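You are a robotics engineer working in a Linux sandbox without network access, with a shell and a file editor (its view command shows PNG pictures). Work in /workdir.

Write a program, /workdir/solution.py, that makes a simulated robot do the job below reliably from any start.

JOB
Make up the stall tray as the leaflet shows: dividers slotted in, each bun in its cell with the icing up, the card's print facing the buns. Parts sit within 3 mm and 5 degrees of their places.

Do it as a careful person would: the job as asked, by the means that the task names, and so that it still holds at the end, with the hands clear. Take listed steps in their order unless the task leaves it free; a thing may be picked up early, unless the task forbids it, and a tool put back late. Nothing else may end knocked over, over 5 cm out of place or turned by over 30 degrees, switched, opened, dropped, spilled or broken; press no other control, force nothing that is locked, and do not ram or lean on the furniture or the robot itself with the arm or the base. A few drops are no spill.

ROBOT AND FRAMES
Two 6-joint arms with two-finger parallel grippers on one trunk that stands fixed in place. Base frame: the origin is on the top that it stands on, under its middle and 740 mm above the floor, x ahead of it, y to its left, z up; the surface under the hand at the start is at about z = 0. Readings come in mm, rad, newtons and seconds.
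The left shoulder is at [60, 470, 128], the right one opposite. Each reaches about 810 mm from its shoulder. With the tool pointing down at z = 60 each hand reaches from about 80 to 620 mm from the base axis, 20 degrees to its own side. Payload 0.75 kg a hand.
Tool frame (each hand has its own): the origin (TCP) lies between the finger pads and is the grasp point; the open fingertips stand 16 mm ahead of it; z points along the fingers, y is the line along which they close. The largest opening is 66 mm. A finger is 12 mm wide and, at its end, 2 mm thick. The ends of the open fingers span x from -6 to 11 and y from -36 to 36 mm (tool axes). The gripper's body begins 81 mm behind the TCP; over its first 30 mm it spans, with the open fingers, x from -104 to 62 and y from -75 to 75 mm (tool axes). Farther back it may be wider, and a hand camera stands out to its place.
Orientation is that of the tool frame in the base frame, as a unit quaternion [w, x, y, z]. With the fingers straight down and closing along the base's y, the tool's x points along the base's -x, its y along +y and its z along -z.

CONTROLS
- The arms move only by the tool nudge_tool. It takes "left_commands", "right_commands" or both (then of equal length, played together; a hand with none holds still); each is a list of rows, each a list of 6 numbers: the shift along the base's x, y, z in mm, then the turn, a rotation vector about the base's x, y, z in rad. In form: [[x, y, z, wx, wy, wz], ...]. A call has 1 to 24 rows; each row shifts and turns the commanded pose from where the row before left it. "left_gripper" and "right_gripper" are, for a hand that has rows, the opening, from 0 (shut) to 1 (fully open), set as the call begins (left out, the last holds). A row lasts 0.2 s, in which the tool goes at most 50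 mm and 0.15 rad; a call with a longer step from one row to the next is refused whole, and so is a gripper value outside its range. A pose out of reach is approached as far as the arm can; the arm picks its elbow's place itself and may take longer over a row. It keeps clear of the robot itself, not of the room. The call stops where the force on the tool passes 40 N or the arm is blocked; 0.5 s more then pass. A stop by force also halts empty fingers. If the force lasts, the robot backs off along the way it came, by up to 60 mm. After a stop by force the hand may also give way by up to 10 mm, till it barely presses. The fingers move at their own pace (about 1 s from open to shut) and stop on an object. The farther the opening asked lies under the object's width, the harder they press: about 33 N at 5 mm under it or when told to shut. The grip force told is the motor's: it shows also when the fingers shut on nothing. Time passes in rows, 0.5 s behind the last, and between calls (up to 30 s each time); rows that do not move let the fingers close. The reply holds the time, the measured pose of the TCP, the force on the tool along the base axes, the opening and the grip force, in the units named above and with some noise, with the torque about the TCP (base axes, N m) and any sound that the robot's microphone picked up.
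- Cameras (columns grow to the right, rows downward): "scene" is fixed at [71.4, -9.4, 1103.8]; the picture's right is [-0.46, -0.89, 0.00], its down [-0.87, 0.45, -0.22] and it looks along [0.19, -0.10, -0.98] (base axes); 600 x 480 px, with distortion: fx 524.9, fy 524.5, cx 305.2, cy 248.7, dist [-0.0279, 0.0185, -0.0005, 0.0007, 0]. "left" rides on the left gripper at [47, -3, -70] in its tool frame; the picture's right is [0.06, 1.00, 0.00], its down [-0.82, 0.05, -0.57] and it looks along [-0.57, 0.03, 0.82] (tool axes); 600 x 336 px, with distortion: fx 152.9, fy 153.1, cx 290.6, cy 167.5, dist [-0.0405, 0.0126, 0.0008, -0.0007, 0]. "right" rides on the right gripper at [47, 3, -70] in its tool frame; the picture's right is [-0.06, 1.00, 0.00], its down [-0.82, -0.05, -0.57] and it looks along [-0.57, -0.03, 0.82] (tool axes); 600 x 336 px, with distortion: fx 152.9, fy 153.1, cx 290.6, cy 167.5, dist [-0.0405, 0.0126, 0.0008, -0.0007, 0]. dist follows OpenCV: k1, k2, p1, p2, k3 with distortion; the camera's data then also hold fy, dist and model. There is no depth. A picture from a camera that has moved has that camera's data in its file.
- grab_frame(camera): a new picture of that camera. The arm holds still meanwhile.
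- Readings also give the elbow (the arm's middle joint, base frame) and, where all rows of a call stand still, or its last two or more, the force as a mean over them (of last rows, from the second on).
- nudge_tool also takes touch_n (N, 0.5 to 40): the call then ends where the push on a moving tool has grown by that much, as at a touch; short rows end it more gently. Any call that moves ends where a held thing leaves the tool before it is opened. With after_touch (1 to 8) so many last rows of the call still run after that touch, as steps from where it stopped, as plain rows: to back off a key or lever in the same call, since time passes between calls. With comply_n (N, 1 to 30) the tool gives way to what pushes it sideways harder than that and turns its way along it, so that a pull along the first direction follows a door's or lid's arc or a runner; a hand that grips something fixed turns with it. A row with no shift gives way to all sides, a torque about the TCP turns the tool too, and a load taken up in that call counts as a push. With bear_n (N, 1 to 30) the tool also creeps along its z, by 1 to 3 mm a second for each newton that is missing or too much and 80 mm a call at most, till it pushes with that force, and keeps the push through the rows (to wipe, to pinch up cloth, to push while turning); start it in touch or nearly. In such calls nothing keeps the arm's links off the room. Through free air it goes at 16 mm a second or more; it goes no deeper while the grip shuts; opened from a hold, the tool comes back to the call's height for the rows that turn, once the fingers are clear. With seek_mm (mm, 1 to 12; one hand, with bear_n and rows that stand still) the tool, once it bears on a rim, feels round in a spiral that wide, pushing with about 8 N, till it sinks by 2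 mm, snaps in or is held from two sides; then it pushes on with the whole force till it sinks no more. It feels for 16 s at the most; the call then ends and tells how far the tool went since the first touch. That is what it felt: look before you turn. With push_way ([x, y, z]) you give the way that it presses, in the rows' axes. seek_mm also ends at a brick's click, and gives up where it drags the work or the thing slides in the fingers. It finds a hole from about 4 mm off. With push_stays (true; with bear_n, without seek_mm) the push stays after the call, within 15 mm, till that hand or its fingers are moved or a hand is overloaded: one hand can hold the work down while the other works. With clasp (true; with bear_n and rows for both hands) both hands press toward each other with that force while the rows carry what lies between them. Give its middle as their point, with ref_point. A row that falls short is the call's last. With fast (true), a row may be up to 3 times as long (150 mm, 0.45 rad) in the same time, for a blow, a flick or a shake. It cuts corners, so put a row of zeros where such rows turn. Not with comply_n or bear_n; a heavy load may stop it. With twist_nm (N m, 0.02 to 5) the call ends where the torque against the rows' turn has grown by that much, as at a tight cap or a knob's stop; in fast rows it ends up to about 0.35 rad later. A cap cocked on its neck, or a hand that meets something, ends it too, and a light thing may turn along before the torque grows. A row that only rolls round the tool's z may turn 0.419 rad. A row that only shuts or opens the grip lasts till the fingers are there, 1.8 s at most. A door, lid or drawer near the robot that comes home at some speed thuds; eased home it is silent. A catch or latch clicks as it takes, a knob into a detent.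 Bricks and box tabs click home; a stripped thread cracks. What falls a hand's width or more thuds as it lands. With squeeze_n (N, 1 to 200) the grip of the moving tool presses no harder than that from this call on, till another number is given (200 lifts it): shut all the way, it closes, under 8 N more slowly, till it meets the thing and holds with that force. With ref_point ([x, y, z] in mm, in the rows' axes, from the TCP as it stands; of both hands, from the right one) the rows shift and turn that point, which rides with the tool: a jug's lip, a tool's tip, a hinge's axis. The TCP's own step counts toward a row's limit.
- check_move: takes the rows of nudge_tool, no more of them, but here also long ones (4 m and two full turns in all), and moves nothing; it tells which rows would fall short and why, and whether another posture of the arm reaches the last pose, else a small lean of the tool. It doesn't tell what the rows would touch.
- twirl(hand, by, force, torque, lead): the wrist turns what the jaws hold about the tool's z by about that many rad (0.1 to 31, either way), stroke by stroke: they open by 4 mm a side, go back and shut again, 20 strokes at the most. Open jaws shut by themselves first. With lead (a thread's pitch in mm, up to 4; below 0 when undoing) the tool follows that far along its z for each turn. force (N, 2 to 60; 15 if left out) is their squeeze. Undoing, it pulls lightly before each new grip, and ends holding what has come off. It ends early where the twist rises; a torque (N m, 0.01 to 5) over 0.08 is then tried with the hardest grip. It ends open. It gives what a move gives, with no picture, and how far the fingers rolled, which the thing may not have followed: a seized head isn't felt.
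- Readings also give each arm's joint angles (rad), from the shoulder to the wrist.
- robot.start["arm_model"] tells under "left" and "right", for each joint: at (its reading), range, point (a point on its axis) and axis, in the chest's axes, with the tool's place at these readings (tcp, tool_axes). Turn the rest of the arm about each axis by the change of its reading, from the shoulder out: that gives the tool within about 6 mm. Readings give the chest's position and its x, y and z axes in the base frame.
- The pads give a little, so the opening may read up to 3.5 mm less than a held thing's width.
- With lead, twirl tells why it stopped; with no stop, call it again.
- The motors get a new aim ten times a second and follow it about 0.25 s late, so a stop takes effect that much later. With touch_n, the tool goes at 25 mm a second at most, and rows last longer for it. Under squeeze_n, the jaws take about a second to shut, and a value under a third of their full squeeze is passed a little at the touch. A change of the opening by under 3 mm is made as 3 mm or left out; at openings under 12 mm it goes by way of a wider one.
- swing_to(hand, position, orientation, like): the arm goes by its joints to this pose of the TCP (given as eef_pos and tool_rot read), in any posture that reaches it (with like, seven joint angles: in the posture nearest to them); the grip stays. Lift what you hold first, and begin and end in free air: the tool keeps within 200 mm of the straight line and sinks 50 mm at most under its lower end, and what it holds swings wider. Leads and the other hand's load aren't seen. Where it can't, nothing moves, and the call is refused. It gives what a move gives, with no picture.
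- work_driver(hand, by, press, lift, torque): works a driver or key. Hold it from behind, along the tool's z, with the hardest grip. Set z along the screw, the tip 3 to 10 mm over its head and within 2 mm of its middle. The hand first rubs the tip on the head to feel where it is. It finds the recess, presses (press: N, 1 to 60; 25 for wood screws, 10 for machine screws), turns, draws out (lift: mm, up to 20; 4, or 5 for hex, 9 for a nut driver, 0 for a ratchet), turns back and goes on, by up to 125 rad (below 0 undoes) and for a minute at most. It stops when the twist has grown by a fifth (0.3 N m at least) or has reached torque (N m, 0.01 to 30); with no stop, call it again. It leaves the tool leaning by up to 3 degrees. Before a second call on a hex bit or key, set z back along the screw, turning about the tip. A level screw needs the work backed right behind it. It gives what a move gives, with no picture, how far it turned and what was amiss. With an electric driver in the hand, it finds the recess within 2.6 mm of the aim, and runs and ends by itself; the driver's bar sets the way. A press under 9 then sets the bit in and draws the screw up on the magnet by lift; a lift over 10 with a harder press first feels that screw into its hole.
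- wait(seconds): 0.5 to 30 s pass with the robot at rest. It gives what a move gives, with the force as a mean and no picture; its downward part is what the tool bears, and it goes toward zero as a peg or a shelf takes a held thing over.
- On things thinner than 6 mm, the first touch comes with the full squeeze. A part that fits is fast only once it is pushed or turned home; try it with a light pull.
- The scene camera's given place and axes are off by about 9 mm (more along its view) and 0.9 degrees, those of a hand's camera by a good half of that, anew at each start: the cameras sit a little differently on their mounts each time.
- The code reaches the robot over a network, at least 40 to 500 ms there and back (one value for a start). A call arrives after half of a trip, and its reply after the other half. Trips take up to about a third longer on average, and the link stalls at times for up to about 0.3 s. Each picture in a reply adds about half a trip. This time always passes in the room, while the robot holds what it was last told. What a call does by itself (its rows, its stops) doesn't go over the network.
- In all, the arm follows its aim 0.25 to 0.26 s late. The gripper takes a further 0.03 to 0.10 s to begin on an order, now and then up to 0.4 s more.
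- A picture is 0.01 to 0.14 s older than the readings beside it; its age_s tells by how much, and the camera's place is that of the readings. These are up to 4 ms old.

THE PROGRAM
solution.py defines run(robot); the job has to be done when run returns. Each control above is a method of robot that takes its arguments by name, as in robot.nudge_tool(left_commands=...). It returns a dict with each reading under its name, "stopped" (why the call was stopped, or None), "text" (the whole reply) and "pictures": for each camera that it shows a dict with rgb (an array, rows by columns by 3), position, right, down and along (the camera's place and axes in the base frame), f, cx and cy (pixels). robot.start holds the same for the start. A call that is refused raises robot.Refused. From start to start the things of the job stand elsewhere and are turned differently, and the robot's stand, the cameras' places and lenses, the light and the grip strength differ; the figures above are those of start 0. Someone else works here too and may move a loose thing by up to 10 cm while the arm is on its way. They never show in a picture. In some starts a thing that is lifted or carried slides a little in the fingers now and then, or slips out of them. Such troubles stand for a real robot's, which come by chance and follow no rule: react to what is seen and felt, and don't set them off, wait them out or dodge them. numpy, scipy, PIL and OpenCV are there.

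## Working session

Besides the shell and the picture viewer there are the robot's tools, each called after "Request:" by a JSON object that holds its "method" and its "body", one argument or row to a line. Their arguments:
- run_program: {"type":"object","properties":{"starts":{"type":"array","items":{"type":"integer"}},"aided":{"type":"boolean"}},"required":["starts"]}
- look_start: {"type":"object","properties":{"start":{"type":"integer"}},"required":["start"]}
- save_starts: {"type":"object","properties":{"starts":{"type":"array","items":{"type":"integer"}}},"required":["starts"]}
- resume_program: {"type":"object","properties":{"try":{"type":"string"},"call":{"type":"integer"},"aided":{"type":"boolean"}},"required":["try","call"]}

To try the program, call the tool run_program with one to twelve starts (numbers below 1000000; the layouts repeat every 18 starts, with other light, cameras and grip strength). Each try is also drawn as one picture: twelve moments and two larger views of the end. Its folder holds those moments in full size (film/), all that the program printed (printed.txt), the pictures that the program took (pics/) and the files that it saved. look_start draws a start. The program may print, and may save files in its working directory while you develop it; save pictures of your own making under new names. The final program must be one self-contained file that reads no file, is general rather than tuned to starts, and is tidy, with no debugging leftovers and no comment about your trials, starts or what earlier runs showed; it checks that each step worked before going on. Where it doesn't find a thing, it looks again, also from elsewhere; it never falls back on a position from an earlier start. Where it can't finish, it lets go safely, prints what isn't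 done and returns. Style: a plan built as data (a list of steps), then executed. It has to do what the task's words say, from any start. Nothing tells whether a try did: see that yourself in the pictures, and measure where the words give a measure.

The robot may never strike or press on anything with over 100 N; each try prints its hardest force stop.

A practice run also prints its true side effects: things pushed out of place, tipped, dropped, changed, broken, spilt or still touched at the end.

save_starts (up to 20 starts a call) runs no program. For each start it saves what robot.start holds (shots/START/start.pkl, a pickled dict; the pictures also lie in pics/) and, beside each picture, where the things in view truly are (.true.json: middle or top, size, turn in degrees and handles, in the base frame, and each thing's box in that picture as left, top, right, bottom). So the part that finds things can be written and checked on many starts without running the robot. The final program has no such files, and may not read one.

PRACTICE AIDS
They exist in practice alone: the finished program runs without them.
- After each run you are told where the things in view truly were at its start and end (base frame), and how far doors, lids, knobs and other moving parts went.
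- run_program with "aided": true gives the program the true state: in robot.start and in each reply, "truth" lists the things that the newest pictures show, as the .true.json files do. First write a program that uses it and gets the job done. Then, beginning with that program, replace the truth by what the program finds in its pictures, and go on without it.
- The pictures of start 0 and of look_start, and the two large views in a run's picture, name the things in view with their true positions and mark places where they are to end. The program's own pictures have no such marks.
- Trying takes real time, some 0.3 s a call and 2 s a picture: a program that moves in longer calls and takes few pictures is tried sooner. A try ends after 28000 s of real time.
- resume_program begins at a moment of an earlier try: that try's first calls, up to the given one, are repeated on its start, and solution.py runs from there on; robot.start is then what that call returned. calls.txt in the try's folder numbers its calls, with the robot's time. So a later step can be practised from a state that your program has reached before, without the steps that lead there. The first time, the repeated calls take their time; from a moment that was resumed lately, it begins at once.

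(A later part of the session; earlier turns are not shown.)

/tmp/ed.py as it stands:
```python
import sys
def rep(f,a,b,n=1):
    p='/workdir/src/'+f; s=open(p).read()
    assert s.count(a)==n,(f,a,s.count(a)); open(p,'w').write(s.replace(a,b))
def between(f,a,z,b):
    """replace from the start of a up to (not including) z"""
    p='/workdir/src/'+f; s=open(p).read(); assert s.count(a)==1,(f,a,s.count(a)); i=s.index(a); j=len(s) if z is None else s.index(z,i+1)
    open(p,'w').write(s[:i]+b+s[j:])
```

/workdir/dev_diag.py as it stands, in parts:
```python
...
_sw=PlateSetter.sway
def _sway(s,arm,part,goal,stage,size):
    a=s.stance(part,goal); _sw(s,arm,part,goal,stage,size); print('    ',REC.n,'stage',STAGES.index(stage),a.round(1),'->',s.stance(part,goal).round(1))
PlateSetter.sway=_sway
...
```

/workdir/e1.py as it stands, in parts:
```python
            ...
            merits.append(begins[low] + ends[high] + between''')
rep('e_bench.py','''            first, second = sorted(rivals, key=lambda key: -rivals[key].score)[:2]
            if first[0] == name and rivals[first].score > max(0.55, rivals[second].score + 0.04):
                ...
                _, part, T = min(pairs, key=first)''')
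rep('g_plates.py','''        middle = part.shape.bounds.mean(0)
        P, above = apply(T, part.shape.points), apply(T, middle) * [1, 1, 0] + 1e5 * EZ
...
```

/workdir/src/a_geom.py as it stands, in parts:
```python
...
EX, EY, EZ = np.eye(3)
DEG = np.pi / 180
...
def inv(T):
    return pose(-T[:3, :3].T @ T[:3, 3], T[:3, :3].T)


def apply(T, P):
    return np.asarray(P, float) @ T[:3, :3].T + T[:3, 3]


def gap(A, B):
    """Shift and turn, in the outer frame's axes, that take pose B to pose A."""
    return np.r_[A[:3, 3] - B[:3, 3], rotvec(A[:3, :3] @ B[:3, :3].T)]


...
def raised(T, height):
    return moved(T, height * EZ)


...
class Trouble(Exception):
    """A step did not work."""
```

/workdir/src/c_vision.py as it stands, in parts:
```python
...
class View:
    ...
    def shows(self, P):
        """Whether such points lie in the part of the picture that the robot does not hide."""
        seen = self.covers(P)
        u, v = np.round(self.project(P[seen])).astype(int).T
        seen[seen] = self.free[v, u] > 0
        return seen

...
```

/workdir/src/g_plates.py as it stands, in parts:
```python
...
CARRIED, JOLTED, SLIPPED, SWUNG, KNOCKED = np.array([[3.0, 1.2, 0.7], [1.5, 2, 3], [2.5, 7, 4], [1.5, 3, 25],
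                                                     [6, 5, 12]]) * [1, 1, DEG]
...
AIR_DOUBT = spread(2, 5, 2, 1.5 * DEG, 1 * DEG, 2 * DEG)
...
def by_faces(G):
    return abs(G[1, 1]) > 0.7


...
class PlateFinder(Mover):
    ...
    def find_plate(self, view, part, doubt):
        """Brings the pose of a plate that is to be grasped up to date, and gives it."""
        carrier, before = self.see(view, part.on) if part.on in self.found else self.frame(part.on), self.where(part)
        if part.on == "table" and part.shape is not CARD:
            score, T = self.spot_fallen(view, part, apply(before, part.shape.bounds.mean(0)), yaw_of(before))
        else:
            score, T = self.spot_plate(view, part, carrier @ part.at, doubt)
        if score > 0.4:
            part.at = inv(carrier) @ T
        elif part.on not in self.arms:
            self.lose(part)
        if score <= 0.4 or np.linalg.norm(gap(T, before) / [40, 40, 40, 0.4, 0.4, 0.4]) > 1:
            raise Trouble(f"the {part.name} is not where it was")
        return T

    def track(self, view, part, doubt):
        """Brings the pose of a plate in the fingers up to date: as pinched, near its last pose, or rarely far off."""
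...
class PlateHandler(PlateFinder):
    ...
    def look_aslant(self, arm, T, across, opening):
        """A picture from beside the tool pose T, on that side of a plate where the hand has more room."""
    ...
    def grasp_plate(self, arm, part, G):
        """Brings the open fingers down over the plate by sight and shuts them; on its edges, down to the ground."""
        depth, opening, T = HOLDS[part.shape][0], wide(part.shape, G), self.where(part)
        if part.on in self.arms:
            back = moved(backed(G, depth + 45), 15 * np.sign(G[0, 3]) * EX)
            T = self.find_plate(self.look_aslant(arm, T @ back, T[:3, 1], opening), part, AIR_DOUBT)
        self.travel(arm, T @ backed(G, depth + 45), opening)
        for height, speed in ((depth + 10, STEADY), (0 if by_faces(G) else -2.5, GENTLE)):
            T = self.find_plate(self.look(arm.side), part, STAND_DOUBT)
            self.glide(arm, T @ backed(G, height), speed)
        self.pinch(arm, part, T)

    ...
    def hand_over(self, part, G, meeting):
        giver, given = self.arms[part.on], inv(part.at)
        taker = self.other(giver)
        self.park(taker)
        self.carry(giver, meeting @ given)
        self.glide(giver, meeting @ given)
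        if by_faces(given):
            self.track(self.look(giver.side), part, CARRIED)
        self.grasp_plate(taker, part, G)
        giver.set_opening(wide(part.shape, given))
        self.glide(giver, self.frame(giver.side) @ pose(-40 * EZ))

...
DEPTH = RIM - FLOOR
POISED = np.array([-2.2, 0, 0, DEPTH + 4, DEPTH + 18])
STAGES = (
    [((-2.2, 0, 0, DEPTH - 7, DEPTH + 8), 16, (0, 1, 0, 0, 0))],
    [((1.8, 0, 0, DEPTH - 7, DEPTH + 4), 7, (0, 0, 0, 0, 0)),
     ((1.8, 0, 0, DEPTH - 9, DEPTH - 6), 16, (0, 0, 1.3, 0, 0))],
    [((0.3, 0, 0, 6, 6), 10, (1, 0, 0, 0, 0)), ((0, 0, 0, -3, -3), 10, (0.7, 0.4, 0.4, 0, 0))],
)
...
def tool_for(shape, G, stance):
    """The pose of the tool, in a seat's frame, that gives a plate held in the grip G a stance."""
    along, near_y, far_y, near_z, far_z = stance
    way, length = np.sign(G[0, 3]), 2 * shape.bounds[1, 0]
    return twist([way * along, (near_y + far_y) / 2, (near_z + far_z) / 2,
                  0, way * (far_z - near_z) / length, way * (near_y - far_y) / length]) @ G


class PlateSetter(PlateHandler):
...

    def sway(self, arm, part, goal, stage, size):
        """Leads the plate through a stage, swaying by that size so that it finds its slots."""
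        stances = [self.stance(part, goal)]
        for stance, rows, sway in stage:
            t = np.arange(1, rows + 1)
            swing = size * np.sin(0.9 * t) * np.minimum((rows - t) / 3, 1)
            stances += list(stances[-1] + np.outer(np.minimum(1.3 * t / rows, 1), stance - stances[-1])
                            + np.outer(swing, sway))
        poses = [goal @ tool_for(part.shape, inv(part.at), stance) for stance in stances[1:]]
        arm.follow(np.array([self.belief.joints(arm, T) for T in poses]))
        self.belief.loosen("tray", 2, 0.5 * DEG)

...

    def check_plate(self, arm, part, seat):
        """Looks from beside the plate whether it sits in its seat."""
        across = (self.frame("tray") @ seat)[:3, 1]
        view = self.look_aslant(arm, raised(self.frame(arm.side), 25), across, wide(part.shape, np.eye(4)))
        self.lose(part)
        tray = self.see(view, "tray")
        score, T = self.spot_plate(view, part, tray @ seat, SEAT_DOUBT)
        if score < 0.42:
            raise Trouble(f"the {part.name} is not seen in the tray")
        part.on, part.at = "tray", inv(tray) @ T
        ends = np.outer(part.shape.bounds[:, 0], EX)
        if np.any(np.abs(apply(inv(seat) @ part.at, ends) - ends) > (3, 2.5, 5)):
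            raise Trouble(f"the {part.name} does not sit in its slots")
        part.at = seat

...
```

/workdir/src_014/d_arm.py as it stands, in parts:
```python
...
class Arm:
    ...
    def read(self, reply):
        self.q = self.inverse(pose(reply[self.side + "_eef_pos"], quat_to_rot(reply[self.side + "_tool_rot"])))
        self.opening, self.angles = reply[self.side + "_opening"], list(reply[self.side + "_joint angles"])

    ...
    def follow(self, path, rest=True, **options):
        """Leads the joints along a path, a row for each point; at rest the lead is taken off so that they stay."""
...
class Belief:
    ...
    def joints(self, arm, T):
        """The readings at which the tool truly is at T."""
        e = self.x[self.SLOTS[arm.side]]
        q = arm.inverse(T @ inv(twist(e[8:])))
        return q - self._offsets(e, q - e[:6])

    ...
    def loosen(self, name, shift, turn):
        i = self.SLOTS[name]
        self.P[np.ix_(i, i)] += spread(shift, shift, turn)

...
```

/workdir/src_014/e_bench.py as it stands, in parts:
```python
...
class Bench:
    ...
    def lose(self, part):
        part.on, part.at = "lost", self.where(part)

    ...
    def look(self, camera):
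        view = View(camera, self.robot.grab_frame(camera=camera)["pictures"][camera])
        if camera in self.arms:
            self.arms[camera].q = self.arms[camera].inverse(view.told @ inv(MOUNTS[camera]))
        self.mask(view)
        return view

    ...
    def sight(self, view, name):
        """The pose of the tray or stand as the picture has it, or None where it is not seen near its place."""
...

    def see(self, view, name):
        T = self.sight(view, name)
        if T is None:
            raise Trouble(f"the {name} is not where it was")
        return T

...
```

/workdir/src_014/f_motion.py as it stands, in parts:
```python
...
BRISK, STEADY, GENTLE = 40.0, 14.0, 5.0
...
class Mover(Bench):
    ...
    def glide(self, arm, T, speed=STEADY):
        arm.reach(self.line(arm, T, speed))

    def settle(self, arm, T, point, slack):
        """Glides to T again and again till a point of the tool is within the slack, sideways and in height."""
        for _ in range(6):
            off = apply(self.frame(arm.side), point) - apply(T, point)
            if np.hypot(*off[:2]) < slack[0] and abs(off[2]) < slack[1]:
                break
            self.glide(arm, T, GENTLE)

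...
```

```bash
cd /workdir && python3 - <<'E'
from ed import *
rep('g_plates.py','''        if score > 0.4:
            part.at = inv(carrier) @ T
        elif part.on not in self.arms:
            self.lose(part)
        if score <= 0.4 or np.linalg.norm(gap(T, before) / [40, 40, 40, 0.4, 0.4, 0.4]) > 1:
''','''        seen = score > (0.3 if part.on in self.arms else 0.4)
        if seen:
            part.at = inv(carrier) @ T
        elif part.on not in self.arms:
            self.lose(part)
        if not seen or np.linalg.norm(gap(T, before) / [40, 40, 40, 0.4, 0.4, 0.4]) > 1:
''')
rep('g_plates.py','''            T = self.find_plate(self.look_aslant(arm, T @ back, T[:3, 1], opening), part, AIR_DOUBT)
''','''            view = self.look_aslant(arm, T @ back, T[:3, 1], opening)
            self.sight_both(view)
            T = self.find_plate(view, part, AIR_DOUBT)
''')
rep('g_plates.py','''        if by_faces(given):
            self.track(self.look(giver.side), part, CARRIED)
''','''        view = self.look(giver.side)
        if by_faces(given):
            self.track(view, part, CARRIED)
        self.sight_both(view)
''')
rep('e_bench.py','''    def see(self, view, name):
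''','''    def sight_both(self, view):
        """Learns from tray and stand, as far as they show, how the arm is off in this posture."""
        for name in ("tray", "stand"):
            self.sight(view, name)

    def see(self, view, name):
''')
E
grep -n "stage\|settle" runs/014_start11/diag.txt | head -70
```

```text
13:     25 settle [-0.3  0.2  0. ]
14:     26 stage 0 [-2.   0.3  0.4 26.  40.4] -> [-2.8  0.4  0.7 14.5 30.6]
17:     29 stage 1 [-3.3  0.3  1.7 15.4 31.2] -> [ 1.4 -0.5 -0.  13.3 17. ]
20:     31 stage 2 [-0.5 -0.3 -0.6 13.1 16.6] -> [-0.8 -1.  -1.2  0.3  1. ]
35:     53 settle [ 0.6 -0.1  0.3]
36:     54 stage 0 [-2.8  0.1 -0.2 26.3 40.6] -> [-2.1  0.4  0.3 14.8 30. ]
39:     57 stage 1 [-2.3  0.   0.  13.6 29.3] -> [ 0.9  0.4  0.3 12.7 15.9]
42:     59 stage 2 [-1.3  0.5  0.9 13.5 16.3] -> [-0.1 -0.2 -0.5 -0.1  0.2]
57:     82 settle [0.4 0.4 1. ]
58:     83 stage 0 [-2.6 -0.4 -0.5 27.  41.7] -> [-1.7  0.1 -0.1 16.9 31.9]
61:     86 stage 1 [-1.4 -0.3 -0.2 16.6 32. ] -> [ 0.4  0.4  0.8 14.4 18.2]
64:     88 stage 2 [-1.4  0.2  0.6 14.1 17.6] -> [-0.4  0.3  0.3 -0.7 -0.4]
79:     107 settle [-0.   0.4 -2.3]
80:     108 stage 0 [-2.1  0.4  0.8 23.7 38.8] -> [-5.6  0.3  2.  20.5 35.8]
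83:     115 settle [ 1.4 -0.3  2.2]
84:     116 stage 0 [-3.6 -0.2  0.5 28.2 42.5] -> [-4.6  1.5  2.4 15.1 30.3]
87:     118 settle [ 0.3  0.7 -2.1]
88:     119 stage 0 [-2.5  0.7  1.  23.9 37.4] -> [-4.5  1.6  1.8 15.7 30.7]
100:     139 settle [-0.8  0.1 -1.9]
101:     140 stage 0 [-1.5  0.1 -0.5 24.2 37.7] -> [-2.9  0.3  0.7 15.8 30.5]
104:     143 stage 1 [-2.6 -0.   0.8 15.9 31.1] -> [ 0.1  1.2  1.3 13.3 16. ]
107:     145 stage 2 [-0.3 -0.   0.1 12.8 16.7] -> [-2.1  0.9  1.  -0.3 -0.3]
120:     162 settle [-0.6  0.6 -2.4]
121:     163 stage 0 [-1.6 -0.7 -1.1 23.6 37.8] -> [-2.3  0.4 -0.2 13.3 28.4]
124:     166 stage 1 [-4.7 -0.3 -0.4 13.  28.9] -> [ 0.7 -0.1 -0.4 14.4 17.6]
127:     168 stage 2 [-3.4  0.1 -0.4 12.5 16.8] -> [-1.5  0.6  0.6 -0.5  0.2]
137:     188 settle [ 0.5 -0.3  0.1]
139:     192 settle [-0.4  0.4 -0.7]
148:     208 settle [ 0.4 -0.2 -0. ]
150:     209 settle [0.  0.  0.2]
160:     227 settle [0.4 0.3 0.2]
162:     229 settle [-0.8  0.  -0.6]
171:     248 settle [ 0.5 -0.  -0.4]
173:     252 settle [0.2 0.  0.7]
185:     282 settle [ 0.6 -0.1 -0.2]
187:     283 settle [ 0.5 -0.2  0.1]
196:     302 settle [-0.5 -0.3 -0.7]
198:     303 settle [-0.7  0.2  0.7]
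207:     320 settle [ 0.2 -0.7 -0.4]
209:     327 settle [-1.1 -0.4 -0.3]
217:     347 settle [-0.3  0.2 -0.3]
219:     348 settle [-0.5  0.  -0.4]
252:     424 settle [0.5 0.1 2.3]
254:     429 settle [0.1 0.4 1.2]
```

```bash
cd /workdir && for s in 3 6 4 12 13 15 16; do echo "--- $s"; grep "stage\|== step [1-6] \|^step" runs/014_start$s/diag.txt | sed 's/  */ /g' | cut -c1-110; done | head -220
```

```text
--- 3
== step 1 long divider stand t 34.6 call 11
step 1: the long divider has slipped in the fingers @ 23
 52 stage 0 [-4.6 1. 2. 25.5 42.1] -> [-1.4 0.1 0.2 14.6 28.4]
 55 stage 1 [-0.8 0.8 0.2 17.5 27.2] -> [ 1. -0.3 0.2 14.7 18.6]
 58 stage 1 [-0.1 -0.1 -0.2 13.4 19.4] -> [ 1.7 1. 0.6 13.9 16.7]
 60 stage 2 [ 1. 0.8 0.3 16.1 16.3] -> [-0.5 1.9 0.7 1. 1. ]
== step 2 short divider stand t 179.5 call 65
 81 stage 0 [-2.3 -0.4 -0.4 25.7 40.1] -> [-1.6 -1. -0.4 12.2 26.9]
 84 stage 1 [-1.5 0.5 0.5 12. 26.4] -> [ 0.7 -0.7 -0.5 13.4 16.8]
 86 stage 2 [-0.5 -0.7 -1. 12.6 17.3] -> [-1.2 -1.2 -1.7 -0.8 -0.4]
== step 3 short divider stand t 254.6 call 91
step 3: the short divider has slipped in the fingers @ 101
 123 stage 0 [-2.9 0. -0.1 26. 40.8] -> [-1.3 0.2 0.8 14.7 29.1]
 126 stage 1 [-2.4 -0.2 0.2 14.2 33.6] -> [ 1.6 1.4 1.9 13.9 17.7]
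 128 stage 2 [-0.2 0.2 0.6 14.6 14.3] -> [-0.3 -0.5 -0. -0.9 -0.8]
== step 4 short divider stand t 360.9 call 133
 147 stage 1 [-2.6 0.2 -0.2 18.2 32.5] -> [ 1.6 2. 2.3 9.8 12.6]
 149 stage 2 [-1.3 0. 0.2 8.7 12.6] -> [-1.5 -0.5 -0.3 -1.5 -1.2]
== step 5 card stand t 415.1 call 154
 172 stage 0 [-2.1 0.1 0.2 23.2 36.8] -> [-1.1 -0.4 -0.3 14.6 29.4]
 175 stage 1 [-2.9 0.2 0.5 14.3 29.7] -> [ 2. -0.3 -0.5 15.2 18.6]
 177 stage 2 [-1.6 1. 0.6 14.8 17.9] -> [0.1 0.9 1.3 0.5 1. ]
 185 stage 0 [-1.4 -0.1 -0.1 26.8 40.6] -> [-2.4 2.8 2.6 23.9 39.6]
 188 stage 0 [-2.7 0.3 0. 26.7 40.7] -> [-2.6 0.8 0.9 15.4 30.4]
 191 stage 1 [-4.3 0.9 0.9 15.2 31.1] -> [ 0.4 -0.4 -0.4 14.2 17.4]
 193 stage 2 [-1.5 0.7 0.4 13.8 16.3] -> [-0.2 0.4 0.3 2.4 2.8]
step 5: the card does not go into its slots @ 194
 218 stage 0 [-2.2 -0.6 -0.9 26.2 40.2] -> [-2.6 -0.4 -0.2 14.3 29.1]
 221 stage 1 [-2.4 0.6 0.6 15.3 29.7] -> [ 2.3 -0.9 -0.9 15.6 18.5]
 223 stage 2 [-1.6 0.3 0.8 12.7 18.7] -> [-2.2 1.2 1.6 2.2 3.2]
== step 6 strawberry bun table t 599.8 call 228
--- 6
== step 1 long divider stand t 31.4 call 11
 56 stage 0 [-2.2 -0.1 -1.5 25.8 39.8] -> [-1.9 -0.1 0.4 15.3 31.1]
 59 stage 1 [-0.7 -0.7 -0.5 16.1 30.3] -> [ 3.4 0.5 0.3 14.3 15.8]
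 61 stage 2 [ 1.1 0. -1.1 14.8 15.1] -> [ 0.9 1.1 0.7 -0.8 -0.9]
== step 2 short divider stand t 181.5 call 66
 84 stage 0 [-1.5 -0.3 -0.3 25.8 39.2] -> [-2.4 -0.4 0.1 14.9 29.8]
 87 stage 1 [-2.6 0.5 0.8 14.5 29.2] -> [ 1.3 -0.8 -0.4 12.6 15.4]
 89 stage 2 [-2.9 -0.1 0.2 14.3 16.6] -> [-1.5 -0.1 -0.1 0.3 1.1]
== step 3 short divider stand t 252.2 call 94
 110 stage 0 [-1.9 0.7 1.1 25.8 39.4] -> [-2.5 0.1 0.4 14.2 29.3]
 113 stage 1 [-2.5 -0.2 -0.6 14.5 29.4] -> [ 2. 1.3 1.4 11.7 14.9]
 115 stage 2 [-1.2 0.4 0.8 10.8 15. ] -> [-0.4 0.4 1.1 -1.6 -0.7]
== step 4 short divider stand t 322.4 call 120
 135 stage 0 [-1.7 0.2 -0.4 24.8 39.4] -> [-2.5 0.2 0.4 14.6 29.8]
 138 stage 1 [-2.5 -0.3 -0.3 14.1 29. ] -> [ 4. 0.8 1.3 13.9 16.8]
 140 stage 2 [-0.5 0.6 -0. 13.7 17.2] -> [0.2 0.6 1.1 1.3 2. ]
== step 5 card stand t 388.8 call 145
 189 stage 0 [-1.9 0.5 0.7 25.9 39.8] -> [-2. -0.3 -0. 14.3 29.1]
 193 stage 0 [-2.8 0.6 0.6 25.8 39.7] -> [-2.4 -0.6 -0.3 15.2 30. ]
 196 stage 1 [-3.8 -1.2 -1.3 15.8 30.9] -> [ 1.9 -2. -1.8 17. 20.7]
 199 stage 1 [ 0. -0.6 -0.2 17.5 27.9] -> [ 2.5 -2. -2.1 17.5 21. ]
step 5: the card has slipped in the fingers @ 200
step 5: the card has slipped in the fingers @ 215
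 236 stage 0 [-1.8 -0.2 -0.1 25.1 38.8] -> [-1.7 0.1 0.2 14.3 29.1]
 240 stage 0 [-2.6 -0.3 0.1 26.4 40.3] -> [-1.6 -0. 0.1 15. 29.7]
 244 stage 0 [-1.8 0.3 0.4 25.7 39.4] -> [-4.4 -0.5 -0.4 21.3 37.1]
step 5: the card does not go into its slots @ 245
 268 stage 0 [-1.6 0.4 0.3 25.9 39.5] -> [-3. -0.2 -0.3 14.7 29.5]
 271 stage 1 [-3.5 0. -0.1 14.7 29.7] -> [ 1.3 -0. 0.1 13.4 16.4]
 273 stage 2 [-0.7 0.2 0.1 13.1 16.5] -> [-2.8 -1.6 -1.4 0.8 1.6]
== step 6 strawberry bun table t 747.1 call 278
--- 4
== step 1 long divider stand t 32.0 call 11
 27 stage 0 [-2.1 0.4 0.2 25. 37.9] -> [-3.5 -0.5 -0.8 15.6 32.1]
 30 stage 1 [-3.8 -0.4 -0.9 15.3 32.2] -> [ 1.6 -0.1 0.7 12.6 15.5]
 32 stage 2 [-0.4 0.3 0.3 12.3 15.9] -> [-1.1 -0.6 -1.4 -0.6 -0.3]
== step 2 short divider stand t 93.1 call 37
step 2: the short divider has slipped in the fingers @ 50
step 2: the short divider has slipped in the fingers @ 69
 91 stage 0 [-1.6 0. -0.5 27.5 40.7] -> [-2.8 -1.6 -2. 16.1 31.1]
 97 stage 0 [-2.8 -0.2 0. 25. 39.4] -> [-1.6 0.3 0.5 15. 30.3]
 100 stage 1 [-2.6 0.1 -1. 14.9 30.6] -> [ 1.7 -0.1 -0.1 15.4 17.7]
 103 stage 1 [-0.7 0.4 -0.5 16.2 21.9] -> [ 1.3 0.4 0.2 12.7 16. ]
 105 stage 2 [-1.8 0.5 -0.2 10.6 17. ] -> [ 0.2 -0.1 -0.1 -0.6 -0.8]
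== step 3 short divider stand t 274.8 call 110
 129 stage 0 [-2.6 0. 0.1 27.4 41.3] -> [-0.9 0.1 0.1 14.8 29.8]
 132 stage 1 [-1. -0.4 -0.1 13.7 28.7] -> [ 0.6 -0.6 -1.2 12.5 15.7]
 134 stage 2 [-0.9 0.4 -0. 13.7 16.3] -> [-0.4 1.1 1.8 -0.6 -0.1]
== step 4 short divider stand t 340.9 call 139
 156 stage 0 [-1.5 0. 0.2 25. 38.9] -> [-1.9 0.6 0.8 13.3 28.1]
 159 stage 1 [-1.8 0.6 1.1 12.3 27.5] -> [ 0.1 -0.5 -0.5 12.6 16.1]
 161 stage 2 [-1.6 0.2 0.1 13.4 15.8] -> [-0.3 -0.3 0.1 -0.4 -0.6]
== step 5 card stand t 404.4 call 166
 184 stage 0 [-2.2 -0.7 -1. 24.8 38.8] -> [-2.7 -0.2 0.1 13.9 29. ]
 187 stage 1 [-3.7 0.4 0.4 14.1 29.2] -> [ 1.5 -0. -0. 10.3 13.1]
 189 stage 2 [-1.8 0.1 0.2 9.3 12.6] -> [ 0.1 1. 1.2 -0.5 -0.6]
== step 6 strawberry bun table t 465.2 call 194
--- 12
== step 1 long divider stand t 36.2 call 11
 27 stage 0 [-2.4 0.4 0.5 26.5 40.1] -> [-2.3 1.6 0.9 13.7 29.4]
 30 stage 1 [-2.1 0.2 1.3 13.9 29.4] -> [ 2.7 -0.2 0.5 13. 15.3]
 32 stage 2 [-0.3 -0.5 -0.3 13.1 15.2] -> [-0.3 -0.9 -1. -0. -0.5]
== step 2 short divider stand t 100.0 call 37
 53 stage 0 [-1.8 -0.1 -0.5 26.3 40.3] -> [-2.8 -1. -0.2 15.3 30.6]
 56 stage 1 [-3. -0.5 -0.3 15.2 30.1] -> [ 0.5 -0.9 -1. 14. 17.1]
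 58 stage 2 [-1.5 -0. -0.6 12.9 16.5] -> [-2. -0.9 -1.4 -0.5 0.5]
== step 3 short divider stand t 158.8 call 63
 79 stage 0 [-2.5 0.3 0.2 26.4 40.4] -> [-2.3 -1.2 -1.6 14.1 29.3]
 82 stage 1 [-1.3 -0.5 -0.9 15.5 29.2] -> [ 1.6 0.4 0.3 13.5 16.6]
 84 stage 2 [-1.6 0.5 0.2 12.3 16.2] -> [-1.1 -0.6 -0.5 -0.5 0. ]
== step 4 short divider stand t 220.1 call 89
 106 stage 0 [-1.7 0.5 0.4 26.1 39.8] -> [-2. -0.6 -0.4 17.9 32.7]
 109 stage 1 [-2. 0.1 -0.2 17.8 32.9] -> [ 0.9 0.5 0.2 14.4 17.8]
 111 stage 2 [-0.3 0.5 0.3 14.8 17.9] -> [-1. -0.6 -0.8 -0.7 -0.4]
== step 5 card stand t 283.9 call 116
 132 stage 0 [-2.3 -0.6 -0.3 27.2 40.9] -> [-1.3 -1.2 -1. 15.7 30.6]
 135 stage 1 [-2.6 0. -0.2 15.2 31.1] -> [ 2.7 -1.4 -1.8 13.5 16.3]
 137 stage 2 [-1.7 0.3 -0.6 12.6 15.5] -> [-0.3 0.2 0.3 -0.8 -0.3]
== step 6 strawberry bun table t 341.8 call 142
--- 13
== step 1 long divider stand t 40.0 call 11
 28 stage 0 [-1.9 0.5 0.2 25.2 39. ] -> [-2.7 0.1 1.9 14.3 29.7]
 31 stage 1 [-1.9 -0.6 2.6 17.2 22.8] -> [ 1.3 0.9 1.1 12.5 15.5]
 33 stage 2 [ 0.5 -0.5 0. 13.2 14.7] -> [-0.8 -0.1 0. -2.4 -1.5]
== step 2 short divider stand t 116.5 call 38
 57 stage 0 [-2. -0. -0.3 24.2 38.2] -> [-3.1 0.3 0.7 13.8 29. ]
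 60 stage 1 [-3.8 0.2 0.5 14. 28.3] -> [ 2.1 1.3 0.9 14.2 17.1]
 62 stage 2 [-1.9 -0.5 -0.6 13.9 16.9] -> [-0.8 1. 0.4 0.6 1.1]
== step 3 short divider stand t 201.9 call 67
 87 stage 0 [-2.4 -0.4 -0.3 25.6 40.3] -> [-2.9 0.3 -0.2 14.8 30. ]
 90 stage 1 [-2.8 0.5 0. 15.2 30.1] -> [ 1.3 0.6 0.5 14. 17.2]
 92 stage 2 [ 0.3 -0.2 -0.4 13.7 16.9] -> [-0. -0.5 -1.1 -0.3 -0.2]
== step 4 short divider stand t 293.6 call 97
 113 stage 0 [-2.3 -0.8 -0.8 26. 39.9] -> [-2.9 -0.5 -1.1 14.6 29.8]
 116 stage 1 [-3.1 0.2 -0.8 14.2 30. ] -> [ 1.8 0.3 0.2 12.8 16.3]
 118 stage 2 [-0.3 0.6 -0.1 11.6 15.5] -> [-0.9 -0.8 -1.3 -1.6 -0.8]
== step 5 card stand t 374.4 call 123
 138 stage 0 [-2.6 -0.4 -0.3 26.8 40.7] -> [-1.9 0.1 0.1 14.6 29.3]
 141 stage 1 [-2.2 0.2 0.6 14.3 29.6] -> [ 1.6 1. 0.9 10.5 13.9]
 143 stage 2 [-0.4 0.9 0.4 9.4 14. ] -> [ 0.7 0.9 1.1 -0.3 -0.5]
== step 6 strawberry bun table t 439.2 call 148
--- 15
== step 1 long divider stand t 40.1 call 11
 26 stage 0 [-1.8 -0.2 -1. 25.6 38.1] -> [-1.3 0.2 -0.1 15.3 29.6]
 29 stage 1 [-1.5 -0. -0. 17.1 29.2] -> [ 1.6 0.3 0.2 9.1 12.6]
 31 stage 2 [-0.5 -0.4 0.1 7.9 12.5] -> [ 0. 0.3 0.8 -0.1 -0.6]
== step 2 short divider stand t 112.1 call 36
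 51 stage 0 [-2.1 0.1 0.5 26.3 41.6] -> [-2.4 0.2 0.6 13.3 28.8]
 54 stage 1 [-1.7 0.5 1. 14. 28.9] -> [ 2.1 0. -0.3 10.9 14.1]
 56 stage 2 [-1.8 0.6 -0.4 11.1 13.4] -> [ 1.3 -0.7 -0.2 0.6 -0.1]
== step 3 short divider stand t 183.8 call 61
 76 stage 0 [-1.6 0.3 0.3 23. 37.4] -> [-0.9 -1. -1.2 18.4 32.2]
 82 stage 0 [-1.9 0.3 0.2 25.3 38.8] -> [-2.3 -0.3 0.1 14.6 29.6]
 85 stage 1 [-3.1 -0.4 0.2 14.7 29.3] -> [ 2.1 -1. -1.1 11.7 14.7]
 87 stage 2 [-2.4 0.5 -0.7 10.5 14.3] -> [ 1. -0.7 -1.1 -0.5 -1.8]
== step 4 short divider stand t 278.6 call 92
 112 stage 0 [-2.5 -0.4 -0.5 26.2 40.2] -> [-2.2 0.1 0.5 14.5 29.6]
 115 stage 1 [-2.4 -0.1 0.1 14.7 29.1] -> [ 1.6 -0.4 -0.1 13. 15.9]
 117 stage 2 [-2.2 -0.3 -0.7 12.7 15.4] -> [-1.7 0.8 1.6 -1.1 -0.4]
== step 5 card stand t 359.5 call 122
 138 stage 0 [-2.8 -0.2 -0. 26. 39.9] -> [-2.6 -0.4 -0. 14.5 29.4]
 141 stage 1 [-1.8 -0.6 -0.3 15.4 30.4] -> [ 1.4 0.9 0.9 12.8 15.8]
 143 stage 2 [-1.5 0.4 0.3 10.4 14.3] -> [-1.7 -1.6 -1.4 -0. 0.3]
== step 6 strawberry bun table t 427.0 call 148
--- 16
== step 1 long divider stand t 37.6 call 11
 27 stage 0 [-1.8 0.3 -0.1 28.1 42.2] -> [-2.8 0.7 0.7 14. 29. ]
 30 stage 1 [-3. -0.4 1.5 14.1 30.3] -> [ 1.8 0.2 1.6 13.3 15.7]
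 33 stage 1 [-0.7 -0. 0.6 10.8 19.5] -> [ 1.2 0.9 1.4 12. 15.5]
 35 stage 2 [-0.7 0.1 0.8 12. 17.8] -> [-1.1 -1.1 -0.3 0.9 2.4]
== step 2 short divider stand t 104.7 call 40
 56 stage 0 [-1.6 -0.3 -0.8 25.3 39.2] -> [-3.2 -0.6 -0.7 15.7 31.5]
 59 stage 1 [-3.8 -0.6 -0.8 14.3 32.2] -> [ 1.8 0.1 -0.5 13.2 15.9]
 61 stage 2 [-0.6 0.5 -0.6 12.6 14.3] -> [-0.7 -1.1 -0.8 -0.8 -0. ]
== step 3 short divider stand t 161.9 call 66
 82 stage 0 [-2.6 -0.7 -0.2 26.8 41. ] -> [-3.3 -0.4 0.4 14.6 30.1]
 85 stage 1 [-3.7 0.2 0.5 13.6 30.8] -> [ 1.2 0.8 0.9 13.7 16.4]
 87 stage 2 [-0.4 0.2 0.1 13.5 16.5] -> [-1. -1. -1. -0.6 -0.1]
== step 4 short divider stand t 220.5 call 92
 112 stage 0 [-1.6 -0.2 -0.2 24.3 38.3] -> [-2.8 0.3 0.2 16.3 30.9]
 115 stage 1 [-3.2 0.2 0.3 16.5 31. ] -> [ 1.2 -0.5 -0.9 12.6 15.6]
 117 stage 2 [-0.2 -0.5 -0.6 12.1 15.8] -> [-0.2 -0.1 -0.9 -0.8 -0.8]
== step 5 card stand t 289.6 call 122
 139 stage 0 [-2.8 0.2 0.4 24.1 37.9] -> [-1.7 0.4 0.6 13.5 28.3]
 142 stage 1 [-1.7 0.5 0.6 12.8 28.2] -> [ 2.9 -0.5 -0.2 13.9 16.9]
 144 stage 2 [-1.1 0.4 0.3 12.3 16.1] -> [-1.1 0.8 1.1 0.3 0.8]
== step 6 strawberry bun table t 347.3 call 149
```

```bash
cd /workdir && awk '/== step 5/,/== step 6/' runs/014_start3/diag.txt | sed 's/  */ /g' | cut -c1-150; echo; awk '/== step 4/,/== step 5/' runs/014_start11/diag.txt | sed 's/  */ /g' | cut -c1-150
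```

```text
== step 5 card stand t 415.1 call 154
 154 plan left +-14/+20 None left +-14/+20
 156 spot card stand 0.75 [ 0.15 -0.3 0.05 -0.24 0.01 -0.15]
 158 spot card stand 0.57 [-0.97 -0.05 0.01 0.01 0. -0.18]
 161 took left open 1.8 slip [-0.57 -0. -1.22 -0. 0.23 -0. ]
 164 slide [0.25 1.73 0. ]
 164 seen [ 1.35 83.36 117.75] tilt 0.5 true-seen [ 0.3 -0.4 -0.7] tilt 0 [ 0.2 1.7 -0. ]
 166 slide [-0.05 2.13 -0.2 ]
 166 seen [-4.23 83.53 91.21] tilt 10.2 true-seen [ 0.8 -0.4 -1.2] tilt 10 [ 0.1 2.2 -0.2]
 168 slide [-0.05 2.13 -0.2 ]
 168 seen [-1.95 83.86 76.5 ] tilt 10.2 true-seen [ 0.6 -0.8 -1.5] tilt 10 [ 0.1 2.2 -0.2]
 171 settle [ 0.1 0.1 -2.9]
 172 stage 0 [-2.1 0.1 0.2 23.2 36.8] -> [-1.1 -0.4 -0.3 14.6 29.4]
 173 slide [ 1.4 1.13 -0.68]
 173 seen [-3.91 83.7 62.34] tilt 11.1 true-seen [-0.5 -0.5 -1.3] tilt 10 [ 2.1 1.3 -0.7]
 175 stage 1 [-2.9 0.2 0.5 14.3 29.7] -> [ 2. -0.3 -0.5 15.2 18.6]
 176 slide [ 1.85 0.4 -0.58]
 176 seen [ 0.27 84.1 57.33] tilt 2.3 true-seen [-0.3 0. -0.3] tilt 2 [ 2.4 0.6 -0.6]
 177 stage 2 [-1.6 1. 0.6 14.8 17.9] -> [0.1 0.9 1.3 0.5 1. ]
 178 slide [ 4.65 0.73 -5.87]
 178 seen [ 4.89 84.33 43.44] tilt 5.6 true-seen [-4.9 -0.2 -2.4] tilt 1 [10.3 2.7 -5.9]
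 184 settle [-0.1 0.8 0.8]
 185 stage 0 [-1.4 -0.1 -0.1 26.8 40.6] -> [-2.4 2.8 2.6 23.9 39.6]
 186 slide [ 0.75 1.33 -0.3 ]
 186 seen [-7.14 88.04 70.36] tilt 5.7 true-seen [ 1.3 -0.6 -1.4] tilt 5 [ 1. 1.4 -0.3]
 187 settle [ 0.3 -0.5 0.7]
 188 stage 0 [-2.7 0.3 0. 26.7 40.7] -> [-2.6 0.8 0.9 15.4 30.4]
 189 slide [ 1.4 1.33 -1.17]
 189 seen [-2.65 84.41 63.45] tilt 11.5 true-seen [-0.4 -1.1 -1.4] tilt 11 [ 2.5 1.7 -1.2]
 191 stage 1 [-4.3 0.9 0.9 15.2 31.1] -> [ 0.4 -0.4 -0.4 14.2 17.4]
 192 slide [ 1.75 0.6 -0.58]
 192 seen [ 0.42 83.83 56.04] tilt 1.8 true-seen [-0.4 0.3 -1. ] tilt 1 [ 2.3 0.8 -0.6]
 193 stage 2 [-1.5 0.7 0.4 13.8 16.3] -> [-0.2 0.4 0.3 2.4 2.8]
 194 slide [ 3.2 2.27 -5.57]
 194 seen [ 3.53 84.43 46.84] tilt 5.2 true-seen [-4.5 -0.3 -3.8] tilt 1 [ 8.6 4.1 -5.6]
step 5: the card does not go into its slots @ 194
 == 198 stock card left [324.06 470.76 89.36]
 198 plan left +-14/+10 None left +-14/+10
 203 stood [-1.09 -1.94 0. -0.23 -0.01 -0.1 ] tip z 65.20024656958947
 206 regrip left at [212.21 275.28] open 1.8 slip [-1.04 0. -2.95 0. 0.16 -0. ]
 209 slide [-6. -2.33 0.68]
 209 seen [-6.49 84.37 93.22] tilt 0.9 true-seen [ 1.5 -0. -2.2] tilt 3 [-6.7 -2.5 0.7]
 211 slide [-6.5 -2.47 0.78]
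 211 seen [-2.8 82.62 68.22] tilt 9.9 true-seen [ 1.7 -0.5 -0.2] tilt 7 [-7.3 -2.7 0.8]
 217 settle [-0.6 -0. 0.1]
 218 stage 0 [-2.2 -0.6 -0.9 26.2 40.2] -> [-2.6 -0.4 -0.2 14.3 29.1]
 219 slide [-6.1 -2.47 1.08]
 219 seen [-3.88 84.12 62.91] tilt 10.4 true-seen [ 1.8 -0.9 -1.9] tilt 8 [-7.2 -2.7 1.1]
 221 stage 1 [-2.4 0.6 0.6 15.3 29.7] -> [ 2.3 -0.9 -0.9 15.6 18.5]
 222 slide [-5.25 -4.4 -0.98]
 222 seen [-1.02 83.83 56.61] tilt 4.3 true-seen [-0.1 -0.7 -0.6] tilt 0 [-4.3 -4.1 -1. ]
 223 stage 2 [-1.6 0.3 0.8 12.7 18.7] -> [-2.2 1.2 1.6 2.2 3.2]
 224 slide [-5.55 -4.53 -1.45]
 224 seen [ 1.22 84.37 43.53] tilt 1.4 true-seen [ 0.8 -0.4 -0.5] tilt 4 [-4.1 -4.1 -1.5]
 228 spot card lost 0.77 [-0.08 0.07 2.78 0.06 -0.16 0.09]
== step 6 strawberry bun table t 599.8 call 228

== step 4 short divider stand t 297.6 call 93
 93 plan left +-30/+20 None left +-30/+20
 95 spot short divider stand 0.80 [-0.11 0.01 0.04 -0. 0. 0. ]
 97 spot short divider stand 0.75 [-0.16 -0.03 0.06 0. 0.01 -0.07]
 100 took left open 4.3 slip [-1.99 0. 0.25 0. 0.3 -0. ]
 103 slide [0.45 0.6 0.48]
 103 seen [ 69.71 -0.37 133.2 ] tilt 0.5 true-seen [ 0.6 -0.2 -1.2] tilt 0 [0.3 0.3 0.5]
 105 slide [0.35 0.8 0.5 ]
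 105 seen [71.45 1.24 66.29] tilt 5.1 true-seen [-0.2 0.2 -0.3] tilt 5 [0.2 0.5 0.5]
 107 slide [ 0.5 -0.07 -0.1 ]
 107 seen [71.43 0.99 48.21] tilt 5.8 true-seen [ 0.8 0.5 -0.2] tilt 6 [ 0.5 -0. -0.1]
 107 settle [-0. 0.4 -2.3]
 108 stage 0 [-2.1 0.4 0.8 23.7 38.8] -> [-5.6 0.3 2. 20.5 35.8]
 109 slide [ 0.65 -0.2 -0.2 ]
 109 seen [71.01 4.52 44.91] tilt 6.1 true-seen [ 0.2 -0. 0.1] tilt 6 [ 0.7 -0.1 -0.2]
 115 settle [ 1.4 -0.3 2.2]
 116 stage 0 [-3.6 -0.2 0.5 28.2 42.5] -> [-4.6 1.5 2.4 15.1 30.3]
 117 slide [ 0.95 0.2 -0.9 ]
 117 seen [69.45 5.79 40.34] tilt 6.6 true-seen [-0.3 -0.4 -0.3] tilt 5 [ 1.1 0.7 -0.9]
 118 settle [ 0.3 0.7 -2.1]
 119 stage 0 [-2.5 0.7 1. 23.9 37.4] -> [-4.5 1.6 1.8 15.7 30.7]
 120 slide [ 1.05 -1. 0.19]
 120 seen [68.9 6.5 39.21] tilt 4.8 true-seen [-0.8 -1.1 0.8] tilt 5 [ 1. -1.1 0.2]
step 4: the short divider does not go into its slots @ 120
 == 124 stock short divider left [342.32 471.7 138.11]
 124 plan left +-30/+10 None left +-30/+10
 129 stood [ 1.71 -0.79 0. 0.02 -0. -0.31] tip z 12.903157805379944
 132 regrip left at [356.63 453.55] open 4.3 slip [-1.87 -0. 0.64 -0. 0.15 0. ]
 135 slide [ 0.9 0. -0.1]
 135 seen [71.87 -0.1 57.78] tilt 0.2 true-seen [-0.5 -0.4 0.2] tilt 0 [ 0.9 0.1 -0.1]
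 137 slide [ 1.15 -0.2 0.2 ]
 137 seen [72.63 0.42 45.53] tilt 5.0 true-seen [-0.3 -0.9 0.5] tilt 5 [ 1.1 -0.3 0.2]
 139 settle [-0.8 0.1 -1.9]
 140 stage 0 [-1.5 0.1 -0.5 24.2 37.7] -> [-2.9 0.3 0.7 15.8 30.5]
 141 slide [1.15 0. 0.1 ]
 141 seen [71.63 1.47 40.45] tilt 5.9 true-seen [-0.2 0.3 0.5] tilt 6 [ 1.1 -0.1 0.1]
 143 stage 1 [-2.6 -0. 0.8 15.9 31.1] -> [ 0.1 1.2 1.3 13.3 16. ]
 144 slide [ 1.3 0. -0.3]
 144 seen [71.97 0.03 31.78] tilt 1.5 true-seen [-0.4 -0.3 0.2] tilt 1 [ 1.4 0.2 -0.3]
 145 stage 2 [-0.3 -0. 0.1 12.8 16.7] -> [-2.1 0.9 1. -0.3 -0.3]
 146 slide [ 0.85 0.6 -0.29]
 146 seen [71.62 -0.03 17.35] tilt 0.2 true-seen [-0.1 0.8 -0.3] tilt 0 [ 0.9 0.7 -0.3]
 150 spot short divider lost 0.82 [ 0.17 0.08 -0.06 -0.14 0.01 -0.08]
== step 5 card stand t 457.0 call 150
```

```bash
cd /workdir && python3 - <<'E'
from ed import *
rep('g_plates.py','''    [((1.8, 0, 0, DEPTH - 7, DEPTH + 4), 7, (0, 0, 0, 0, 0)),''','''    [((1.8, 0, 0, DEPTH - 7, DEPTH + 4), 9, (0, 0.7, 0, 0, 0)),''')
between('g_plates.py','''    def sway(self, arm, part, goal, stage, size):''','''    def check_plate(''','''    def sway(self, arm, part, goal, stage, size, lead):
        """Leads the plate through a stage, swaying by that size so that it finds its slots."""
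        stances = [self.stance(part, goal)]
        for stance, rows, sway in stage:
            t = np.arange(1, rows + 1)
            swing = size * np.sin(0.9 * t) * np.minimum((rows - t) / 3, 1)
            stances += list(stances[-1] + np.outer(np.minimum(1.3 * t / rows, 1), stance + lead - stances[-1])
                            + np.outer(swing, sway))
        poses = [goal @ tool_for(part.shape, inv(part.at), stance) for stance in stances[1:]]
        arm.follow(np.array([self.belief.joints(arm, T) for T in poses]))
        self.belief.loosen("tray", 2, 0.5 * DEG)

    def lower(self, arm, part, seat):
        """Works the plate into its slots, choosing each stage by what the hand's camera shows."""
        tries, leads = np.zeros(len(STAGES)), np.zeros((len(STAGES), 5))
        for _ in range(14):
            view = self.look(arm.side)
            self.track(view, part, JOLTED if tries.any() else CARRIED)
            goal = self.see(view, "tray") @ seat
            along, aside, _, near, far = self.stance(part, goal)
            both_in = max(near, far) < DEPTH - 3 and abs(aside) < 4.5
            near_in = near < DEPTH - 3.5 and abs(aside) < 2.5 and along > -7
            stage = 2 if both_in else 1 if near_in else 0
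            if both_in and (tries[2] == 3 or tries[2] and max(near, far) < 5.5):
                return
            if tries[stage] == 3:
                break
            if stage == 0:
                poised = goal @ tool_for(part.shape, inv(part.at), POISED)
                if near > DEPTH + 9:
                    self.glide(arm, *((raised(poised, 20), STEADY) if near > DEPTH + 40 else (poised, GENTLE)))
                    continue
                end = apply(part.at, np.sign(inv(part.at)[0, 3]) * part.shape.bounds[1] * EX)
                self.settle(arm, poised, end, (0.9, 3))
            tries[stage] += 1
            self.sway(arm, part, goal, STAGES[stage], 0.2 + 0.7 * tries[stage], leads[stage])
            if stage == 0:
                leads[0, 0] += 0.7 * np.clip(POISED[0] - self.stance(part, goal)[0], -3, 3)
        raise Trouble(f"the {part.name} does not go into its slots")

''')
s=open('dev_diag.py').read().replace("def _sway(s,arm,part,goal,stage,size):","def _sway(s,arm,part,goal,stage,size,lead):").replace("_sw(s,arm,part,goal,stage,size)","_sw(s,arm,part,goal,stage,size,lead)"); open('dev_diag.py','w').write(s)
E
awk '/== step 6/,0' runs/014_start11/diag.txt | sed 's/  */ /g' | grep -v " seen \| settle" | cut -c1-150 | tail -90; cat show.py; python3 show.py 014_start11:354,356 0 600 0 336 1.5 2
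```

```text
 195 spot strawberry bun tray [-0.11 0.31 0.03]
 195 check [-0.31 -0.13 0.03] true [-0.05 0.25 0. ]
== step 7 vanilla bun table t 562.3 call 195
 197 spot vanilla bun table [-2.12 -4.4 -0. ]
 199 spot vanilla bun table [ 0.06 -0.14 -0.06]
 203 took left open 48.6 at [ 3.23 -0.26 5.54] F 1.3
 212 spot vanilla bun tray [ 1.01 -1.1 0.04]
 212 check [1.05 1.06 0.03] true [-0.03 0.76 0. ]
== step 8 pandan bun table t 599.0 call 212
 215 spot pandan bun table [-0.66 -0.78 1.41]
 217 spot pandan bun table [0.43 0.26 2.01]
 221 bun slid [-2.57 -2.93 5.3 ]
 221 took right open 48.2 at [ 4.82 -0.39 -0.61] F 2.3
 232 spot pandan bun tray [-0.61 0.67 0.02]
 232 check [-0.64 -0.64 0.02] true [-1.36 -1.15 -0. ]
== step 9 chocolate bun table t 655.3 call 232
 234 spot chocolate bun table [-11.42 7.25 -0.27]
 236 spot chocolate bun table [ 0.47 -0.4 0.03]
 240 took right open 49.1 at [3.6 0.09 7.82] F 3.0
 255 spot chocolate bun tray [-0.11 0.4 0.04]
 255 check [-0.4 -0.13 0.04] true [-0.3 -0.33 -0. ]
== step 10 pandan bun table t 712.1 call 255
 257 spot pandan bun table [ 0.01 0.02 -0.1 ]
 259 spot pandan bun table [ 0.09 0.12 -0.09]
 263 took right open 49.5 at [ 2.73 -0.28 5.65] F 2.8
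 271 spot pandan bun table [ 0. -0.05 -0.22]
 273 spot pandan bun table [ 0.37 -0.08 -0.27]
 277 took left open 49.0 at [ 3.94 -0.05 5.81] F 2.7
 286 spot pandan bun tray [ 1.09 -0.44 0.02]
 286 check [0.39 1.11 0.02] true [ 0.14 0.3 -0. ]
== step 11 chocolate bun table t 809.5 call 286
 290 spot chocolate bun table [ 1.01 -1.31 -0.22]
 292 spot chocolate bun table [-0.89 -0.37 -0.39]
 296 took right open 50.1 at [ 3.67 -0.22 8.2 ] F 2.2
 306 spot chocolate bun tray [-1.53 0.48 0.03]
 306 check [-0.42 -1.54 0.03] true [-0.64 -1.98 -0. ]
== step 12 strawberry bun table t 860.4 call 306
 308 spot strawberry bun table [ 0.04 0.1 -0.16]
 310 spot strawberry bun table [ 0.07 0.17 -0.19]
 314 took right open 49.7 at [ 4.24 -0.16 8.98] F 3.2
 330 spot strawberry bun tray [-2.61 -0.69 0.02]
 330 check [ 0.8 -2.57 0.02] true [ 0.52 -3.15 -0. ]
 333 spot strawberry bun tray [ 0.59 -0.07 0.02]
 335 spot strawberry bun tray [-0.1 -0.04 0.02]
 339 took left open 50.1 at [5.42 0. 6.81] F 2.4
 351 spot strawberry bun tray [-0.15 -0.13 0.03]
 351 check [ 0.13 -0.14 0.03] true [ 0.41 -1.16 -0. ]
== step 13 vanilla bun table t 973.4 call 351
 354 spot vanilla bun table [ 6.38 -1.62 -0.21]
 356 spot vanilla bun None
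step 13: the vanilla bun is not where it was @ 356
 == 361 stock vanilla bun table [ 483.71 -330.15 19. ]
 363 spot vanilla bun table [-1.39 -6.89 -0.34]
 365 spot vanilla bun None
step 13: the vanilla bun is not where it was @ 365
 == 370 stock vanilla bun table [ 483.42 -329.99 19. ]
 372 spot vanilla bun table [-1.2 -6.85 -0.31]
 374 spot vanilla bun None
step 13: the vanilla bun is not where it was @ 374
 == 379 stock vanilla bun table [ 483. -329.76 19. ]
 381 spot vanilla bun table [-0.61 -7.38 -0.25]
 383 spot vanilla bun None
step 13: the vanilla bun is not where it was @ 383
 == 388 stock vanilla bun table [ 482.99 -329.88 19. ]
 390 spot vanilla bun table [-0.56 -6.98 -0.32]
 392 spot vanilla bun None
step 13: the vanilla bun is not where it was @ 392
 == 397 stock vanilla bun table [ 482.83 -329.71 19. ]
 399 spot vanilla bun table [-0.3 -7.37 -0.35]
 401 spot vanilla bun None
step 13: the vanilla bun is not where it was @ 401
 == 406 stock vanilla bun table [ 482.78 -329.59 19. ]
 408 spot vanilla bun table [-0.71 -7.14 -0.32]
 410 spot vanilla bun table [ 0.28 0.25 -0.07]
 414 took right open 48.8 at [ 5. -0.51 8.91] F 2.1
 432 spot vanilla bun tray [ 0.22 1.36 -0.02]
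 432 check [-1.37 0.17 -0.02] true [-0.47 -1.43 -0. ]
 435 spot strawberry bun tray [ 0.9 0.65 -0.01]
 435 spot vanilla bun tray [ 1.79 -1.77 -0.01]
 435 spot pandan bun tray [-0.38 1.56 -0.01]
 435 spot chocolate bun tray [ 2.78 -4.62 0.05]
 435 spot pandan bun tray [ 1. -0.17 0. ]
 435 spot chocolate bun tray [-1.99 0.85 0.05]
 435 spot strawberry bun tray [-0.17 -2.1 -0.01]
 435 spot vanilla bun None
 438 spot chocolate bun tray [ 1.8 0.69 -0.01]
 440 spot vanilla bun tray [-0.08 2.78 -0.02]
JUDGE False lo1.2 sh1.0 sh1.2 sh0.5/2 ca1.0 st1.7 va0.5 pa2.6 ch1.4 pa0.7 ch3.0 st1.2 va1.5
the tray is made up
calls 445 robot time 1205.6 real 1380 cpu 252
"""show.py run:n,n [u0 u1 v0 v1 scale cols]: pictures with the kit drawn as believed just before"""
from lib import *
ims=[]; A=[a for a in sys.argv[1:] if ':' in a]; o=[int(a) for a in sys.argv[1:] if ':' not in a] or [0,600,0,336,1,2]
for a in A:
    run,ns=a.split(':'); L=load(run); S=snaps(run)
    for n in map(int,ns.split(',')):
        b,v=restore(L,S,n); s=o[4]; im=draw(v,[],s,1.4,False); back=inv(b.belief.eye(v))
        B=[(sh,back@T) for sh,T in b.bodies()]
        for k,(sh,T) in enumerate(B):
            if T[2,3]<0 or (isinstance(sh,Dome) and T[2,3]<40): continue
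            P=sh.outline(v,T,B[:k]+B[k+1:])[0]
            for p in (v.project(apply(T,P))+.5)*s-.5: cv2.circle(im,(int(p[0]*8),int(p[1]*8)),4 if s<3 else 7,(255,255,0),-1,cv2.LINE_AA,3)
        im=im[s*o[2]:s*o[3],s*o[0]:s*o[1]].copy(); cv2.putText(im,str(n),(3,15),0,.5,(0,255,255)); ims.append(im)
mont(ims,o[5])Traceback (most recent call last):
  File "/workdir/show.py", line 3, in <module>
    ims=[]; A=[a for a in sys.argv[1:] if ':' in a]; o=[int(a) for a in sys.argv[1:] if ':' not in a] or [0,600,0,336,1,2]
                                                        ~~~^^^
ValueError: invalid literal for int() with base 10: '1.5'
```

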